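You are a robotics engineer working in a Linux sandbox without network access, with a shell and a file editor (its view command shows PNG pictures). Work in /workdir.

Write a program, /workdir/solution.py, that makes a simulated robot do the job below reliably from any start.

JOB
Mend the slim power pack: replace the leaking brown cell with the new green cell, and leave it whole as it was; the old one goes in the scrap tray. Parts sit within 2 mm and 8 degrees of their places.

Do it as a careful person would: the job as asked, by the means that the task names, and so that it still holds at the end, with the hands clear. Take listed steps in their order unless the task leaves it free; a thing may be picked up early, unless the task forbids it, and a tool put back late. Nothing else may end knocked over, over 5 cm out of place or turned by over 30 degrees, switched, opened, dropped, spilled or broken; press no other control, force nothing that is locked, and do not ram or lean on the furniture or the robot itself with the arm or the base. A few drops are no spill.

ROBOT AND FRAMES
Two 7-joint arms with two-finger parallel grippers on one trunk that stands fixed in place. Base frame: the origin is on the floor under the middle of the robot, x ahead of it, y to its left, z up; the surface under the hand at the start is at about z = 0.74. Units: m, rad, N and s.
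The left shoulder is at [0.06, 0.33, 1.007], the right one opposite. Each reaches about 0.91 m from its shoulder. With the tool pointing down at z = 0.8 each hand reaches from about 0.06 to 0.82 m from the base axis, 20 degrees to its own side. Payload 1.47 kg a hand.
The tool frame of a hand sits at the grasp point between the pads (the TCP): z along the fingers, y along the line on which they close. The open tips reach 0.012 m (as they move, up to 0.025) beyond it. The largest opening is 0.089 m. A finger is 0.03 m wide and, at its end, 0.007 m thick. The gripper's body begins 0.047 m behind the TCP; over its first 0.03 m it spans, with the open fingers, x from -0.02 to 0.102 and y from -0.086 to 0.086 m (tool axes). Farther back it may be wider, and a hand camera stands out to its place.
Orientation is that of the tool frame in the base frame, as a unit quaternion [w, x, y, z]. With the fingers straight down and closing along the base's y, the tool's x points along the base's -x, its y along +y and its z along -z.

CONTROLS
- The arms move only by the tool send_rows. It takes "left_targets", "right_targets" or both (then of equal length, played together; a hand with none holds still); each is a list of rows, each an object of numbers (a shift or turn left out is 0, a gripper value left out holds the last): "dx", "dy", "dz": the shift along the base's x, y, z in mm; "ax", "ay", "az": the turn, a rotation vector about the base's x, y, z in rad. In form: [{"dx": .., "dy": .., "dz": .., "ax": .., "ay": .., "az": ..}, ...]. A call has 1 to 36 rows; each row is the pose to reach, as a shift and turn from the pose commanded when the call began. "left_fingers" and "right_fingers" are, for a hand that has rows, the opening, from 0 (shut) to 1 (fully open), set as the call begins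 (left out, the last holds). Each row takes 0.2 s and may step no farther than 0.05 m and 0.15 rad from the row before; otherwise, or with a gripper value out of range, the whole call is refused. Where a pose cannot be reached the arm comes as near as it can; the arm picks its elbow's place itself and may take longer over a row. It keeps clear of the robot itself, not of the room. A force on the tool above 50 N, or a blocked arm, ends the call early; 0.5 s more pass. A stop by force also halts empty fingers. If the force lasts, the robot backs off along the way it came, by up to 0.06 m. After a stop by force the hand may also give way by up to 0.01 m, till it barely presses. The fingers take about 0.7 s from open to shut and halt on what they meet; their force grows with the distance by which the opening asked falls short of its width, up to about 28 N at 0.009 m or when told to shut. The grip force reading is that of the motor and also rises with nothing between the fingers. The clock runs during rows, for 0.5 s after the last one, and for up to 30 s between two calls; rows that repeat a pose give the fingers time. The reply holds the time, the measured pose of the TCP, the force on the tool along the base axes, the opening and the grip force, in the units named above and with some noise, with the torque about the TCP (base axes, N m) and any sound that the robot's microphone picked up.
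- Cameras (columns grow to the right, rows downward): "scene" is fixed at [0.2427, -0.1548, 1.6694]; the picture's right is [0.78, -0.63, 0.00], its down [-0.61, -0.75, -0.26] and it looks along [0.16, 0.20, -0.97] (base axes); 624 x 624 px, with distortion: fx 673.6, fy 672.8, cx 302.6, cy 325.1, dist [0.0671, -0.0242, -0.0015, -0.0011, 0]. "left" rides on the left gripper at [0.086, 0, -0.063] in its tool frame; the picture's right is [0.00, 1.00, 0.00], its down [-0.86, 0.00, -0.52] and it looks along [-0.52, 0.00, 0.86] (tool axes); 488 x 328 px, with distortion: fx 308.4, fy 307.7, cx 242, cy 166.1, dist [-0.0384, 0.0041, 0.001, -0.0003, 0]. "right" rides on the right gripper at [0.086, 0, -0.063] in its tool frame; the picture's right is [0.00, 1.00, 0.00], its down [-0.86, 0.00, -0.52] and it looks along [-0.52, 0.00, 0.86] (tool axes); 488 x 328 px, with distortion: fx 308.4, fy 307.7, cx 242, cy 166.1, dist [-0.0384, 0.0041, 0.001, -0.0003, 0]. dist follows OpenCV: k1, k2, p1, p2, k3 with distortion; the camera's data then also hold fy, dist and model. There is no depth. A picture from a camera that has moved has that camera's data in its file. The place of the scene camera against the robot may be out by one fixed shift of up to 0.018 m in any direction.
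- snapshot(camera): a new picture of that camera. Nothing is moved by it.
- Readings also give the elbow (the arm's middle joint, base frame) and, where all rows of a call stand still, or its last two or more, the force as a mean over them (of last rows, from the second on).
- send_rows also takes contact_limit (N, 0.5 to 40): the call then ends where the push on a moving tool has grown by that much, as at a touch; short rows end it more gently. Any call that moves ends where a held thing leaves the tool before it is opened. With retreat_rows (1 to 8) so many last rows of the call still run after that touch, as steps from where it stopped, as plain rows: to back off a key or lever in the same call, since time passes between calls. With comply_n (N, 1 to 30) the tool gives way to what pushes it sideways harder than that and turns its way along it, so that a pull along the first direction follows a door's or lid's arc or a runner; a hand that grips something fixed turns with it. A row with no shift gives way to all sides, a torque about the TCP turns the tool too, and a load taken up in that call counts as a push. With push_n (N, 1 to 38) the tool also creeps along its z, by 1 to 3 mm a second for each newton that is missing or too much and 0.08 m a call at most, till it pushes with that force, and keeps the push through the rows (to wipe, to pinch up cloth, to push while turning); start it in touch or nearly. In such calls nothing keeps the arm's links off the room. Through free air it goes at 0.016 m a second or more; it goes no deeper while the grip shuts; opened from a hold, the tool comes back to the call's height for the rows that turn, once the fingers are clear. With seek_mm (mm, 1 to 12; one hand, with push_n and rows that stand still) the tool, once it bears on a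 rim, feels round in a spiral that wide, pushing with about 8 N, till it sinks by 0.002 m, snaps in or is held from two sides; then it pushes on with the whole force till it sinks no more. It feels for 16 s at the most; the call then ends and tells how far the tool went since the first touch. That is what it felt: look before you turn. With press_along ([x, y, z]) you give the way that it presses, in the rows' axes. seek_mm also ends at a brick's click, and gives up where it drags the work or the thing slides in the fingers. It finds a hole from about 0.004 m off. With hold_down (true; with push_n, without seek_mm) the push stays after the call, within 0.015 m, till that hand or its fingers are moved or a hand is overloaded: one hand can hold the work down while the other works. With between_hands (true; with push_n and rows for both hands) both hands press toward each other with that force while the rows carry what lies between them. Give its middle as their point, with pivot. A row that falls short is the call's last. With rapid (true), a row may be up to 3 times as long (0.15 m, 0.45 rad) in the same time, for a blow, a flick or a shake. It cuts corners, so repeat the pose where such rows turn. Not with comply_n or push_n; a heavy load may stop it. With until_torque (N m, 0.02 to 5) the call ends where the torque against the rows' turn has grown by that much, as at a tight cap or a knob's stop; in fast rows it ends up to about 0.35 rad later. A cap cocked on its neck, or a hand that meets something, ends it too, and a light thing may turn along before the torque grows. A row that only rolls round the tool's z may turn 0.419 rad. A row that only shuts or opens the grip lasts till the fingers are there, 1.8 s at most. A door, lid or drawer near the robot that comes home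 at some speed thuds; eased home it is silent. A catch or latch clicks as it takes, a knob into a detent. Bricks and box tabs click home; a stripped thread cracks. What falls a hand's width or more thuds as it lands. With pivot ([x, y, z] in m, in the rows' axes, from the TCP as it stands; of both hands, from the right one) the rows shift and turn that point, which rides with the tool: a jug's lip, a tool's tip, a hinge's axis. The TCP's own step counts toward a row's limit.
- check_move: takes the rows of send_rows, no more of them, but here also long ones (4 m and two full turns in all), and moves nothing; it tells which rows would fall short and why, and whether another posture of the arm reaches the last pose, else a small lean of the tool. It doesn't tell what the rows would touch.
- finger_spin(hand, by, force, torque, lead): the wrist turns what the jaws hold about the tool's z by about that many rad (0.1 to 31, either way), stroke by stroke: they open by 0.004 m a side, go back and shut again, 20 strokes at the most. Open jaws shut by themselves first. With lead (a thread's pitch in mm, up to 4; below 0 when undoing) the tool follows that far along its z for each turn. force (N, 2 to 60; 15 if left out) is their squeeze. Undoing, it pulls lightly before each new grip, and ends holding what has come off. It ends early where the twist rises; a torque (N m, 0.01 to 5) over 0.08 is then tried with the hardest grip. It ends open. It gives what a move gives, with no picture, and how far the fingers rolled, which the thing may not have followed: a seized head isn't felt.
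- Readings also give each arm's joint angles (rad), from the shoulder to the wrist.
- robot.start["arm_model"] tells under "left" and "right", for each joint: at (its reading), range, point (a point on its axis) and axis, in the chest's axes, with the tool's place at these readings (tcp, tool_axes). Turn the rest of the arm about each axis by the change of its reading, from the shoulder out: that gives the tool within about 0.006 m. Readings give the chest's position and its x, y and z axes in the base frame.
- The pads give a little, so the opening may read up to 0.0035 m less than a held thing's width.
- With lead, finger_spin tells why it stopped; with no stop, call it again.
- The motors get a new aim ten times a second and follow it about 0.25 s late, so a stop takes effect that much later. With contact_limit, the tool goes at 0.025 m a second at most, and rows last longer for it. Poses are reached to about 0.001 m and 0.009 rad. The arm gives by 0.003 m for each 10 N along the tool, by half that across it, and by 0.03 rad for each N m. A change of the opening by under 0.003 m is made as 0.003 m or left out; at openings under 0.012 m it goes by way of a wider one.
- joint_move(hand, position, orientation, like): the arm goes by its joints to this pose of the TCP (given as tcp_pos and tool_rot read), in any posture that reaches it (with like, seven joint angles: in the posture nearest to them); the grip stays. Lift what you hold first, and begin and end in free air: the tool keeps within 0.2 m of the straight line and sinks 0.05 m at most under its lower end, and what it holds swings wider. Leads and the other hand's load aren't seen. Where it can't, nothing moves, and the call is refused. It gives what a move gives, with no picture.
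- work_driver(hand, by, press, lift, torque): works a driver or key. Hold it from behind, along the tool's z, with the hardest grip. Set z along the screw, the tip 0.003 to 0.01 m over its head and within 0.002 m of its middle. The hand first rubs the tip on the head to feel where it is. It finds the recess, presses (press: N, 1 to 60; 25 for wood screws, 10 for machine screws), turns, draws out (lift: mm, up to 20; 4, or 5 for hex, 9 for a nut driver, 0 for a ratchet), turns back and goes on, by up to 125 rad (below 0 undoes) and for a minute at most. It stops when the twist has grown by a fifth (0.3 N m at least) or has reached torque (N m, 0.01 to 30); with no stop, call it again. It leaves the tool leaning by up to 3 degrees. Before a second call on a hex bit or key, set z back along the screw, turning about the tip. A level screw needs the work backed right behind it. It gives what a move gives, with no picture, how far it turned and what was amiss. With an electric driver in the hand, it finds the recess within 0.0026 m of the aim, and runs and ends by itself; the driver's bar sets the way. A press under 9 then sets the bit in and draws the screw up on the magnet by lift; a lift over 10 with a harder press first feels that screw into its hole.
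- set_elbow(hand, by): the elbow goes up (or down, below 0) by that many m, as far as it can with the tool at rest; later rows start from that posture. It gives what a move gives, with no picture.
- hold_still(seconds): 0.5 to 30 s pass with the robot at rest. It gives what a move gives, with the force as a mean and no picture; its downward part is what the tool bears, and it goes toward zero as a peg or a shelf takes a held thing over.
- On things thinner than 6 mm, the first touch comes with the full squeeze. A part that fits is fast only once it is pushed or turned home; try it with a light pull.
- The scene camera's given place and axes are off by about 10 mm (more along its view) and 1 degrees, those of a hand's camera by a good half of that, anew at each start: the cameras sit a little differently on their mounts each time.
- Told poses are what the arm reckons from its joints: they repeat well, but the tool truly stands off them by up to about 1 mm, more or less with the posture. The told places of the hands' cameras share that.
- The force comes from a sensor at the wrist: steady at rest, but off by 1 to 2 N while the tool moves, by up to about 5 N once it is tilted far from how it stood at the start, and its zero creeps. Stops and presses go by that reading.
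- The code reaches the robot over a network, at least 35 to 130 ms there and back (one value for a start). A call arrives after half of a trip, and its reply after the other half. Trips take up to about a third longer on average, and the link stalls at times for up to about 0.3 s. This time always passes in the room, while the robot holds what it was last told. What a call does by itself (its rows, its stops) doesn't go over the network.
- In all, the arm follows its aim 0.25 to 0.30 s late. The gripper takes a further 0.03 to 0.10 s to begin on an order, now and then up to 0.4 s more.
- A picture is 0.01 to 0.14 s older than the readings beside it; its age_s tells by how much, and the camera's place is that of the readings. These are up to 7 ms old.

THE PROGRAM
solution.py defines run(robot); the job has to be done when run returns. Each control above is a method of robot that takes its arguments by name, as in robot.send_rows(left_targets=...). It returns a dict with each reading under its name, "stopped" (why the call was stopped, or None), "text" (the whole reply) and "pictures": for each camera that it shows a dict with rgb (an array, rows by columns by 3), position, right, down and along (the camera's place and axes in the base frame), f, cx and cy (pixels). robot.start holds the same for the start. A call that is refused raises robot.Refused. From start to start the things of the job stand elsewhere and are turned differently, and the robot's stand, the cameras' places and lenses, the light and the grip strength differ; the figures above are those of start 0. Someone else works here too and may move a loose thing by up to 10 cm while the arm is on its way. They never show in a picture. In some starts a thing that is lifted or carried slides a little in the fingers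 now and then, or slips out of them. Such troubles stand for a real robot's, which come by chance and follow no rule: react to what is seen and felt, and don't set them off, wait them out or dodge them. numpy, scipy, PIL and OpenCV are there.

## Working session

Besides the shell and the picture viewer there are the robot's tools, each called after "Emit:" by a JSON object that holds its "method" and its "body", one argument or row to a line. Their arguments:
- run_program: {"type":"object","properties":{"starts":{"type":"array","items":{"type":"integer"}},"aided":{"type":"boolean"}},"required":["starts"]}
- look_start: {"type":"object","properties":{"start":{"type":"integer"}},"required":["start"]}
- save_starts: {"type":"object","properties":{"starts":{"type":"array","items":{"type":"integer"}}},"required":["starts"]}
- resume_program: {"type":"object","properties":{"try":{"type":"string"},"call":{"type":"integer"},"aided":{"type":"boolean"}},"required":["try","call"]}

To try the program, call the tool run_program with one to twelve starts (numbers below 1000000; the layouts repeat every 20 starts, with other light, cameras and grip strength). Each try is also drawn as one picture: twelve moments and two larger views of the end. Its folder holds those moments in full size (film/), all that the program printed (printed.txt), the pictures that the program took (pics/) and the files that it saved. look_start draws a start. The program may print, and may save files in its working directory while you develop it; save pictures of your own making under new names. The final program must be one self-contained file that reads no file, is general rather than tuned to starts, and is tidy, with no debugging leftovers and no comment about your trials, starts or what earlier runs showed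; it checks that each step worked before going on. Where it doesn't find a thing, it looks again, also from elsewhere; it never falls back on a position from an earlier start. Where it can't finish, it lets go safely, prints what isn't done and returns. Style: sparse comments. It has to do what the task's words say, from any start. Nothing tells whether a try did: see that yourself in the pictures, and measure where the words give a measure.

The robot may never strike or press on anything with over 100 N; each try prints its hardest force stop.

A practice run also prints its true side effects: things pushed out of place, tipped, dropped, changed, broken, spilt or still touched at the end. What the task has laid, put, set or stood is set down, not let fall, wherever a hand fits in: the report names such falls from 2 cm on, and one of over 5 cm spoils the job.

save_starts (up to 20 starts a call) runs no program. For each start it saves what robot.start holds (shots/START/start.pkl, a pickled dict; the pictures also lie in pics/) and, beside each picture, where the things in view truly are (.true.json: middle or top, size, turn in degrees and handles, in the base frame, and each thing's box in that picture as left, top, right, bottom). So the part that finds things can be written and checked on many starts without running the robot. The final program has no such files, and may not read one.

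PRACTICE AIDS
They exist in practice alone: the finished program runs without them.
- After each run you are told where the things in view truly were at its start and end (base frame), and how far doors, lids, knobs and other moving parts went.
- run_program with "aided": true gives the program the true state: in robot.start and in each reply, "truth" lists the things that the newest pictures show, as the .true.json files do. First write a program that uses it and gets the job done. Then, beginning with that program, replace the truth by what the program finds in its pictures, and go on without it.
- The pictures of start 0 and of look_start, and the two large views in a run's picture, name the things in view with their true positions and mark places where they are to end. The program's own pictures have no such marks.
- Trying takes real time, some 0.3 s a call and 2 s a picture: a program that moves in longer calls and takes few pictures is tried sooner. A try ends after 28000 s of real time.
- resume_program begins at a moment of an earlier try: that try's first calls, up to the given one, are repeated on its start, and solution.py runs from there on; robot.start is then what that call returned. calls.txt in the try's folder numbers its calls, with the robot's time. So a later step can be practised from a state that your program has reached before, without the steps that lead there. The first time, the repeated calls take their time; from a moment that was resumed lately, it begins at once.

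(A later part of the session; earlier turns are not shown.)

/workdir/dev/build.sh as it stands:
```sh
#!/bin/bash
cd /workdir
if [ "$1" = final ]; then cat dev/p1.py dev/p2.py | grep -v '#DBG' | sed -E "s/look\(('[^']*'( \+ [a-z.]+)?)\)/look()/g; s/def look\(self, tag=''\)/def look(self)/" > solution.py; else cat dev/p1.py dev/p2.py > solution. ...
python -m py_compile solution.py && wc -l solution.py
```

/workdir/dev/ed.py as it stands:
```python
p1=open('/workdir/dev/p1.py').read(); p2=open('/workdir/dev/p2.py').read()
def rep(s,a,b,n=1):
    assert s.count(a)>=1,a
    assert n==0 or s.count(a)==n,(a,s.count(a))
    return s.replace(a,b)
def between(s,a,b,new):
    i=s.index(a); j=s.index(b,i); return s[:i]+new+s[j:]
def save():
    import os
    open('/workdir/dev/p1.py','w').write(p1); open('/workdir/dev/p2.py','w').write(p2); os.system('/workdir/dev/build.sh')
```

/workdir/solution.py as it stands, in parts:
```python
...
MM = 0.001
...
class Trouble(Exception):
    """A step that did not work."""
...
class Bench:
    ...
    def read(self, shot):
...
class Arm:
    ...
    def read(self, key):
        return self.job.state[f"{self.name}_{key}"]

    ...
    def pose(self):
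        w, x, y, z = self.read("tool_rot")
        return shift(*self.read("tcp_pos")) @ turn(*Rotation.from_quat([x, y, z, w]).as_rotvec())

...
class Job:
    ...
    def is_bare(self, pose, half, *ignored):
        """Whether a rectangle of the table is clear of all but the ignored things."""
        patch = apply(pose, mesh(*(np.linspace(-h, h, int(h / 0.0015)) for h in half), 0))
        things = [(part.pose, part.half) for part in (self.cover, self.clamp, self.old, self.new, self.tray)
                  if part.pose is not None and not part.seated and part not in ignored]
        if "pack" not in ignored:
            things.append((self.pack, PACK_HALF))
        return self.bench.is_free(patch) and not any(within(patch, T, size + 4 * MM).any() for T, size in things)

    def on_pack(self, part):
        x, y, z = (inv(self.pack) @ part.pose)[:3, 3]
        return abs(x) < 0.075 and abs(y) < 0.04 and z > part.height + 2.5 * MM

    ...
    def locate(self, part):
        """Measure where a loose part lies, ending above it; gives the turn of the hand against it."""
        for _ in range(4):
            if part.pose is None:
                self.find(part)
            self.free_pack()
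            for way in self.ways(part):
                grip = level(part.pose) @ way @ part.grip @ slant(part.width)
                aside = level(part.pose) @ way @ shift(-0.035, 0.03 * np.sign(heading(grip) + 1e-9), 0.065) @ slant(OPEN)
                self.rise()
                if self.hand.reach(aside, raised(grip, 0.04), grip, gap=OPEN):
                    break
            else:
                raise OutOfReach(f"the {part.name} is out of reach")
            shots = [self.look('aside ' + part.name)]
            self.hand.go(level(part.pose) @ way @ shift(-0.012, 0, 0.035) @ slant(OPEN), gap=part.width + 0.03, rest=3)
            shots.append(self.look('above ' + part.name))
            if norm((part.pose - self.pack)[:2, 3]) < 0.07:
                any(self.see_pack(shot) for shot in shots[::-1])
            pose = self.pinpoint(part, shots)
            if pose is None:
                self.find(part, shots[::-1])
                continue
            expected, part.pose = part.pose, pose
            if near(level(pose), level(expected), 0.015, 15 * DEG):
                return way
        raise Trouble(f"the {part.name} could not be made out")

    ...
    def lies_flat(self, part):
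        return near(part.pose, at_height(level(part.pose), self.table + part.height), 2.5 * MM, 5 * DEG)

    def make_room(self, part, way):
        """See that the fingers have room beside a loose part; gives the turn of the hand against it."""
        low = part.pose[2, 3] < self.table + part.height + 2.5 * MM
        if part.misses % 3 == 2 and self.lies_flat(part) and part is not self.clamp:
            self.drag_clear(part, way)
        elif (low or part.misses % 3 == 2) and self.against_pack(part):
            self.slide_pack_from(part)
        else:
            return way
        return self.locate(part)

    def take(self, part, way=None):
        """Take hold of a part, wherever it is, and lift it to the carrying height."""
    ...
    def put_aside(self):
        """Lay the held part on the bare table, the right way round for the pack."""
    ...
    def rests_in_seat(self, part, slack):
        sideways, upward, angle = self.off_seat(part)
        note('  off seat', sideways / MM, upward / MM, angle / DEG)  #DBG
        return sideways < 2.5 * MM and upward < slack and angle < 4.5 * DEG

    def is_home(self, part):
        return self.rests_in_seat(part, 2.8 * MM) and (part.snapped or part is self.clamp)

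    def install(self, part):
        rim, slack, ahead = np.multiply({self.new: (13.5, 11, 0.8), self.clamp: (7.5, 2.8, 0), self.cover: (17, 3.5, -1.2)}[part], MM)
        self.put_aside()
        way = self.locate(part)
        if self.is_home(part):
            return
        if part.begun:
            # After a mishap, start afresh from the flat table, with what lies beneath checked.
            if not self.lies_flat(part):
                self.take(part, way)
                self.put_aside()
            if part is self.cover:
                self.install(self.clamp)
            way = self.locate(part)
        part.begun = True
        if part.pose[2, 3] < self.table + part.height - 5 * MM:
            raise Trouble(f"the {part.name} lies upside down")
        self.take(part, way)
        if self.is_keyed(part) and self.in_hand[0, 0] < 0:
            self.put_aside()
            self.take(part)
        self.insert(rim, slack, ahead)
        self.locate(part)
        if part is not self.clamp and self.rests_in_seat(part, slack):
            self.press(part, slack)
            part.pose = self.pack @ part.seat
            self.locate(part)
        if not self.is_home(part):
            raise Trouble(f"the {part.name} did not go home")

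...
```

```bash
cd /workdir; cat > /tmp/e.py <<'E'
exec(open('/workdir/dev/ed.py').read())
p2=rep(p2,"if part.pose is not None and not part.seated and part not in ignored]","if part.pose is not None and not (part.seated or self.on_pack(part) or part in ignored)]")
p2=rep(p2,'''gives the turn of the hand against it."""
        for _ in range(4):
''','''gives the turn of the hand against it."""
        if part.seated:
            part.pose, part.seated = self.pack @ part.seat, False
        for _ in range(4):
''')
p2=between(p2,"    def is_home(self","    def install(",'''    def is_home(self, part):
        part.seated = self.rests_in_seat(part, 2.8 * MM) and (part.snapped or part is self.clamp)
        return part.seated

''')
p2=between(p2,"        if part.begun:","        self.take(part, way)\n        if self.is_keyed",'''        # After a mishap, start afresh from the flat table, with the clamp under the cover checked.
        if part.begun and not self.lies_flat(part):
            self.take(part, way)
            self.put_aside()
            way = None
        if part.begun and part is self.cover:
            self.install(self.clamp)
            way = None
        part.begun = True
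''')
p2=rep(p2,'''        low = part.pose[2, 3] < self.table + part.height + 2.5 * MM
''','''        if part.pose[2, 3] < self.table + part.height - 5 * MM:
            raise Trouble(f"the {part.name} lies upside down")
        low = part.pose[2, 3] < self.table + part.height + 2.5 * MM
''')
save()
E
python /tmp/e.py; dev/build.sh; tail -3 solution.py | cut -c1-80
```

```text
1406 solution.py
1406 solution.py
    except Exception: import traceback; note(traceback.format_exc()); return pri
    finally: pickle.dump(job.dump, open('data.pkl', 'wb')); open('log.txt', 'w')
    Job(robot).run()
```

Emit:
{"method": "run_program", "body": {
  "starts": [40,41,42,43,44,45,46,47,48,49,50,51],
  "aided": true
}}

```text
start 40: the program ran to its end; ended at 304 s after 232 calls; force stops 0; side effects: none; picture: runs/039_start40/film.png
truly, at the start (base frame, m): slim power pack middle [0.481, -0.161, 0.753], turned -98.0 degrees; green cell middle [0.392, 0.181, 0.748], turned 97.0 degrees; cell cover middle [0.483, -0.144, 0.757], turned -98.0 degrees; w scrap top [0.368, -0.013, 0.744], turned 3.0 degrees; cell rest middle [0.475, 0.15, 0.75], turned -90.0 degrees; scrap tray middle [0.368, -0.013, 0.755], turned 3.0 degrees; leaflet middle [0.725, 0.043, 0.873], turned -82.0 degrees; black charging insert middle [0.425, 0.405, 0.756], turned -107.0 degrees; brass thumb nut middle [0.535, 0.418, 0.755], turned 90.0 degrees
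truly, at the end (base frame, m): slim power pack middle [0.484, -0.166, 0.753], turned -98.0 degrees; cell cover middle [0.486, -0.149, 0.757], turned -98.0 degrees; leaking brown cell middle [0.368, -0.015, 0.752], turned -177.0 degrees; w scrap top [0.368, -0.013, 0.744], turned 3.0 degrees; scrap tray middle [0.368, -0.013, 0.755], turned 3.0 degrees; leaflet middle [0.725, 0.043, 0.873], turned -82.0 degrees; cell rest middle [0.475, 0.15, 0.75], turned -90.0 degrees
The pack is mended and the old cell is in the scrap tray.

start 41: the program ran to its end; ended at 327 s after 237 calls; force stops 0; side effects: none; picture: runs/039_start41/film.png
truly, at the start (base frame, m): slim power pack middle [0.523, -0.052, 0.753], turned -70.0 degrees; green cell middle [0.454, 0.053, 0.748], turned 158.0 degrees; cell cover middle [0.517, -0.036, 0.757], turned -70.0 degrees; w scrap top [0.475, -0.24, 0.744], turned -90.0 degrees; cell rest middle [0.475, 0.2, 0.75], turned -90.0 degrees; scrap tray middle [0.475, -0.24, 0.755], turned -90.0 degrees; leaflet middle [0.733, -0.064, 0.873], turned -102.0 degrees; brass thumb nut middle [0.535, 0.468, 0.755], turned 90.0 degrees; ink refill middle [0.455, -0.55, 0.797], turned -90.0 degrees; nut board middle [0.535, 0.495, 0.747], turned -90.0 degrees
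truly, at the end (base frame, m): slim power pack middle [0.531, -0.056, 0.753], turned -70.0 degrees; cell cover middle [0.525, -0.04, 0.757], turned -70.0 degrees; leaking brown cell middle [0.477, -0.24, 0.752], turned -90.0 degrees; w scrap top [0.475, -0.24, 0.744], turned -90.0 degrees; leaflet middle [0.733, -0.064, 0.873], turned -102.0 degrees; scrap tray middle [0.475, -0.24, 0.755], turned -90.0 degrees; cell rest middle [0.475, 0.2, 0.75], turned -90.0 degrees; ink refill middle [0.455, -0.55, 0.797], turned -90.0 degrees; refill board middle [0.455, -0.58, 0.757], turned -90.0 degrees; refill spring middle [0.455, -0.61, 0.754], turned -90.0 degrees; ballpoint barrel middle [0.475, -0.75, 0.793], turned -90.0 degrees
The pack is mended and the old cell is in the scrap tray.

start 42: the program ran to its end; ended at 338 s after 288 calls; force stops 0; side effects: none; picture: runs/039_start42/film.png
truly, at the start (base frame, m): slim power pack middle [0.552, -0.049, 0.753], turned -56.0 degrees; green cell middle [0.556, -0.163, 0.748], turned 97.0 degrees; cell cover middle [0.542, -0.034, 0.757], turned -56.0 degrees; w scrap top [0.575, -0.29, 0.744], turned -90.0 degrees; cell rest middle [0.575, 0.15, 0.75], turned -90.0 degrees; scrap tray middle [0.575, -0.29, 0.755], turned -90.0 degrees; black charging insert middle [0.525, 0.405, 0.756], turned -107.0 degrees; brass thumb nut middle [0.635, 0.418, 0.755], turned 90.0 degrees; nut board middle [0.635, 0.445, 0.747], turned -90.0 degrees; leaflet middle [0.788, -0.079, 0.873], turned -99.0 degrees; brass thumb nut middle [0.635, 0.472, 0.755], turned 90.0 degrees
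truly, at the end (base frame, m): slim power pack middle [0.557, -0.053, 0.753], turned -58.0 degrees; cell cover middle [0.548, -0.038, 0.757], turned -58.0 degrees; leaking brown cell middle [0.573, -0.29, 0.752], turned -89.0 degrees; w scrap top [0.575, -0.29, 0.744], turned -90.0 degrees; cell rest middle [0.575, 0.15, 0.75], turned -90.0 degrees; leaflet middle [0.788, -0.079, 0.873], turned -99.0 degrees; scrap tray middle [0.575, -0.29, 0.755], turned -90.0 degrees
The pack is mended and the old cell is in the scrap tray.

start 43: the program ran to its end; ended at 308 s after 232 calls; force stops 0; side effects: none; picture: runs/039_start43/film.png
truly, at the start (base frame, m): slim power pack middle [0.568, 0.02, 0.753], turned -96.0 degrees; green cell middle [0.485, 0.066, 0.748], turned -95.0 degrees; cell cover middle [0.569, 0.038, 0.757], turned -96.0 degrees; w scrap top [0.419, -0.104, 0.744], turned -38.0 degrees; cell rest middle [0.475, 0.2, 0.75], turned -90.0 degrees; scrap tray middle [0.419, -0.104, 0.755], turned -38.0 degrees; black charging insert middle [0.425, 0.455, 0.756], turned -107.0 degrees; brass thumb nut middle [0.535, 0.468, 0.755], turned 90.0 degrees; leaflet middle [0.757, 0.015, 0.873], turned -84.0 degrees; nut board middle [0.535, 0.495, 0.747], turned -90.0 degrees
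truly, at the end (base frame, m): slim power pack middle [0.573, 0.019, 0.753], turned -97.0 degrees; cell cover middle [0.576, 0.036, 0.757], turned -97.0 degrees; leaking brown cell middle [0.418, -0.105, 0.752], turned -37.0 degrees; w scrap top [0.419, -0.104, 0.744], turned -38.0 degrees; leaflet middle [0.757, 0.015, 0.873], turned -84.0 degrees; cell rest middle [0.475, 0.2, 0.75], turned -90.0 degrees; scrap tray middle [0.419, -0.104, 0.755], turned -38.0 degrees
The pack is mended and the old cell is in the scrap tray.

start 44: the program ran to its end; ended at 304 s after 231 calls; force stops 0; side effects: none; picture: runs/039_start44/film.png
truly, at the start (base frame, m): slim power pack middle [0.538, 0.036, 0.753], turned -112.0 degrees; green cell middle [0.441, 0.011, 0.748], turned 174.0 degrees; cell cover middle [0.545, 0.052, 0.757], turned -112.0 degrees; w scrap top [0.525, -0.19, 0.744], turned -90.0 degrees; scrap tray middle [0.525, -0.19, 0.755], turned -90.0 degrees; cell rest middle [0.525, 0.25, 0.75], turned -90.0 degrees; ink refill middle [0.505, -0.5, 0.797], turned -90.0 degrees; leaflet middle [0.753, 0.149, 0.873], turned -84.0 degrees; refill board middle [0.505, -0.53, 0.757], turned -90.0 degrees; black charging insert middle [0.475, 0.505, 0.756], turned -107.0 degrees
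truly, at the end (base frame, m): slim power pack middle [0.545, 0.031, 0.753], turned -112.0 degrees; cell cover middle [0.551, 0.047, 0.757], turned -112.0 degrees; leaking brown cell middle [0.522, -0.19, 0.752], turned -90.0 degrees; w scrap top [0.525, -0.19, 0.744], turned -90.0 degrees; leaflet middle [0.753, 0.149, 0.873], turned -84.0 degrees; cell rest middle [0.525, 0.25, 0.75], turned -90.0 degrees; scrap tray middle [0.525, -0.19, 0.755], turned -90.0 degrees; ink refill middle [0.505, -0.5, 0.797], turned -90.0 degrees; refill board middle [0.505, -0.53, 0.757], turned -90.0 degrees
The pack is mended and the old cell is in the scrap tray.

start 45: the program ran to its end; ended at 306 s after 231 calls; force stops 0; side effects: none; picture: runs/039_start45/film.png
truly, at the start (base frame, m): slim power pack middle [0.594, -0.083, 0.753], turned -62.0 degrees; green cell middle [0.478, 0.274, 0.748], turned 180.0 degrees; cell cover middle [0.586, -0.068, 0.757], turned -62.0 degrees; w scrap top [0.461, 0.065, 0.744], turned -25.0 degrees; cell rest middle [0.525, 0.2, 0.75], turned -90.0 degrees; scrap tray middle [0.461, 0.065, 0.755], turned -25.0 degrees; refill board middle [0.505, -0.58, 0.757], turned -90.0 degrees; leaflet middle [0.804, -0.048, 0.873], turned -84.0 degrees; black charging insert middle [0.475, 0.455, 0.756], turned -107.0 degrees; brass thumb nut middle [0.585, 0.468, 0.755], turned 90.0 degrees
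truly, at the end (base frame, m): slim power pack middle [0.597, -0.087, 0.753], turned -62.0 degrees; cell cover middle [0.589, -0.072, 0.757], turned -62.0 degrees; leaking brown cell middle [0.462, 0.068, 0.752], turned -25.0 degrees; w scrap top [0.461, 0.065, 0.744], turned -25.0 degrees; leaflet middle [0.804, -0.048, 0.873], turned -84.0 degrees; scrap tray middle [0.461, 0.065, 0.755], turned -25.0 degrees; cell rest middle [0.525, 0.2, 0.75], turned -90.0 degrees
The pack is mended and the old cell is in the scrap tray.

start 46: the program ran to its end; ended at 310 s after 233 calls; force stops 0; side effects: none; picture: runs/039_start46/film.png
truly, at the start (base frame, m): slim power pack middle [0.382, -0.013, 0.753], turned -128.0 degrees; green cell middle [0.357, 0.236, 0.748], turned 161.0 degrees; cell cover middle [0.393, 0.001, 0.757], turned -128.0 degrees; w scrap top [0.425, -0.19, 0.744], turned -90.0 degrees; scrap tray middle [0.425, -0.19, 0.755], turned -90.0 degrees; cell rest middle [0.425, 0.25, 0.75], turned -90.0 degrees; leaflet middle [0.683, 0.015, 0.873], turned -103.0 degrees
truly, at the end (base frame, m): slim power pack middle [0.383, -0.019, 0.753], turned -129.0 degrees; cell cover middle [0.394, -0.006, 0.757], turned -129.0 degrees; leaking brown cell middle [0.422, -0.19, 0.752], turned -91.0 degrees; w scrap top [0.425, -0.19, 0.744], turned -90.0 degrees; scrap tray middle [0.425, -0.19, 0.755], turned -90.0 degrees; leaflet middle [0.683, 0.015, 0.873], turned -103.0 degrees; cell rest middle [0.425, 0.25, 0.75], turned -90.0 degrees
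The pack is mended and the old cell is in the scrap tray.

start 47: the program ran to its end; ended at 313 s after 235 calls; force stops 0; side effects: none; picture: runs/039_start47/film.png
truly, at the start (base frame, m): slim power pack middle [0.51, 0.17, 0.753], turned -97.0 degrees; green cell middle [0.482, 0.308, 0.748], turned -102.0 degrees; cell cover middle [0.512, 0.187, 0.757], turned -97.0 degrees; w scrap top [0.361, 0.011, 0.744], turned -63.0 degrees; scrap tray middle [0.361, 0.011, 0.755], turned -63.0 degrees; leaflet middle [0.689, -0.008, 0.873], turned -86.0 degrees; black charging insert middle [0.375, 0.555, 0.756], turned -107.0 degrees; brass thumb nut middle [0.485, 0.568, 0.755], turned 90.0 degrees; nut board middle [0.485, 0.595, 0.747], turned -90.0 degrees; brass thumb nut middle [0.485, 0.622, 0.755], turned 90.0 degrees; cell rest middle [0.425, 0.3, 0.75], turned -90.0 degrees; red mains insert middle [0.375, 0.64, 0.756], turned -102.0 degrees
truly, at the end (base frame, m): slim power pack middle [0.513, 0.167, 0.753], turned -96.0 degrees; cell cover middle [0.515, 0.184, 0.757], turned -96.0 degrees; leaking brown cell middle [0.359, 0.01, 0.752], turned -64.0 degrees; w scrap top [0.361, 0.011, 0.744], turned -63.0 degrees; cell rest middle [0.425, 0.3, 0.75], turned -90.0 degrees; leaflet middle [0.689, -0.008, 0.873], turned -86.0 degrees; scrap tray middle [0.361, 0.011, 0.755], turned -63.0 degrees; ink refill middle [0.405, -0.45, 0.797], turned -90.0 degrees; refill board middle [0.405, -0.48, 0.757], turned -90.0 degrees; brass thumb nut middle [0.485, 0.568, 0.755], turned 90.0 degrees; black charging insert middle [0.375, 0.555, 0.756], turned -107.0 degrees; nut board middle [0.485, 0.595, 0.747], turned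 -90.0 degrees
The pack is mended and the old cell is in the scrap tray.

start 48: the program ran to its end; ended at 347 s after 258 calls; force stops 0; side effects: none; picture: runs/039_start48/film.png
truly, at the start (base frame, m): slim power pack middle [0.328, 0.067, 0.753], turned -69.0 degrees; green cell middle [0.392, 0.204, 0.754], turned -88.0 degrees; cell cover middle [0.322, 0.083, 0.757], turned -69.0 degrees; w scrap top [0.425, -0.19, 0.744], turned -90.0 degrees; scrap tray middle [0.425, -0.19, 0.755], turned -90.0 degrees; cell rest middle [0.379, 0.266, 0.75], turned -71.0 degrees; leaflet middle [0.627, 0.137, 0.873], turned -78.0 degrees; brass thumb nut middle [0.485, 0.518, 0.755], turned 90.0 degrees; black charging insert middle [0.375, 0.505, 0.756], turned -107.0 degrees; nut board middle [0.485, 0.545, 0.747], turned -90.0 degrees; brass thumb nut middle [0.485, 0.572, 0.755], turned 90.0 degrees
truly, at the end (base frame, m): slim power pack middle [0.328, 0.066, 0.753], turned -69.0 degrees; cell cover middle [0.322, 0.082, 0.757], turned -69.0 degrees; leaking brown cell middle [0.422, -0.19, 0.752], turned -91.0 degrees; w scrap top [0.425, -0.19, 0.744], turned -90.0 degrees; scrap tray middle [0.425, -0.19, 0.755], turned -90.0 degrees; cell rest middle [0.379, 0.267, 0.75], turned -71.0 degrees; ink refill middle [0.405, -0.5, 0.797], turned -90.0 degrees; leaflet middle [0.627, 0.137, 0.873], turned -78.0 degrees; refill spring middle [0.405, -0.56, 0.754], turned -90.0 degrees; refill board middle [0.405, -0.53, 0.757], turned -90.0 degrees
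The pack is mended and the old cell is in the scrap tray.

start 49: the program ran to its end; ended at 300 s after 232 calls; force stops 0; side effects: none; picture: runs/039_start49/film.png
truly, at the start (base frame, m): slim power pack middle [0.443, -0.051, 0.753], turned -65.0 degrees; green cell middle [0.621, 0.073, 0.748], turned -53.0 degrees; cell cover middle [0.435, -0.036, 0.757], turned -65.0 degrees; w scrap top [0.525, -0.19, 0.744], turned -90.0 degrees; cell rest middle [0.525, 0.25, 0.75], turned -90.0 degrees; scrap tray middle [0.525, -0.19, 0.755], turned -90.0 degrees; leaflet middle [0.808, -0.05, 0.873], turned -85.0 degrees
truly, at the end (base frame, m): slim power pack middle [0.448, -0.056, 0.753], turned -64.0 degrees; cell cover middle [0.44, -0.041, 0.757], turned -64.0 degrees; leaking brown cell middle [0.527, -0.19, 0.752], turned -90.0 degrees; w scrap top [0.525, -0.19, 0.744], turned -90.0 degrees; scrap tray middle [0.525, -0.19, 0.755], turned -90.0 degrees; cell rest middle [0.525, 0.25, 0.75], turned -90.0 degrees; leaflet middle [0.808, -0.05, 0.873], turned -85.0 degrees
The pack is mended and the old cell is in the scrap tray.

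start 50: the program ran to its end; ended at 317 s after 245 calls; force stops 0; side effects: none; picture: runs/039_start50/film.png
truly, at the start (base frame, m): slim power pack middle [0.534, -0.025, 0.753], turned -137.0 degrees; green cell middle [0.399, 0.036, 0.748], turned -50.0 degrees; cell cover middle [0.546, -0.013, 0.757], turned -137.0 degrees; w scrap top [0.376, 0.135, 0.744], turned -92.0 degrees; scrap tray middle [0.376, 0.135, 0.755], turned -92.0 degrees; cell rest middle [0.475, 0.3, 0.75], turned -90.0 degrees; leaflet middle [0.736, 0.069, 0.873], turned -89.0 degrees
truly, at the end (base frame, m): slim power pack middle [0.535, -0.027, 0.753], turned -137.0 degrees; cell cover middle [0.547, -0.015, 0.757], turned -137.0 degrees; leaking brown cell middle [0.377, 0.136, 0.752], turned -91.0 degrees; w scrap top [0.376, 0.135, 0.744], turned -92.0 degrees; leaflet middle [0.736, 0.069, 0.873], turned -89.0 degrees; scrap tray middle [0.376, 0.135, 0.755], turned -92.0 degrees; ink refill middle [0.455, -0.45, 0.797], turned -90.0 degrees; refill board middle [0.455, -0.48, 0.757], turned -90.0 degrees; cell rest middle [0.475, 0.3, 0.75], turned -90.0 degrees
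The pack is mended and the old cell is in the scrap tray.

start 51: the program ran to its end; ended at 332 s after 251 calls; force stops 0; side effects: none; picture: runs/039_start51/film.png
truly, at the start (base frame, m): slim power pack middle [0.393, -0.096, 0.753], turned -82.0 degrees; green cell middle [0.332, 0.031, 0.748], turned -84.0 degrees; cell cover middle [0.391, -0.079, 0.757], turned -82.0 degrees; w scrap top [0.529, 0.182, 0.744], turned -74.0 degrees; scrap tray middle [0.529, 0.182, 0.755], turned -74.0 degrees; leaflet middle [0.703, 0.145, 0.873], turned -91.0 degrees; cell rest middle [0.425, 0.3, 0.75], turned -90.0 degrees; leaflet middle [0.694, -0.65, 0.873], turned -90.0 degrees
truly, at the end (base frame, m): slim power pack middle [0.398, -0.102, 0.753], turned -83.0 degrees; cell cover middle [0.395, -0.085, 0.757], turned -83.0 degrees; leaking brown cell middle [0.531, 0.183, 0.752], turned -75.0 degrees; w scrap top [0.529, 0.182, 0.744], turned -74.0 degrees; ink refill middle [0.405, -0.45, 0.797], turned -90.0 degrees; scrap tray middle [0.529, 0.182, 0.755], turned -74.0 degrees; refill board middle [0.405, -0.48, 0.757], turned -90.0 degrees; leaflet middle [0.703, 0.145, 0.873], turned -91.0 degrees; cell rest middle [0.425, 0.3, 0.75], turned -90.0 degrees
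The pack is mended and the old cell is in the scrap tray.
```

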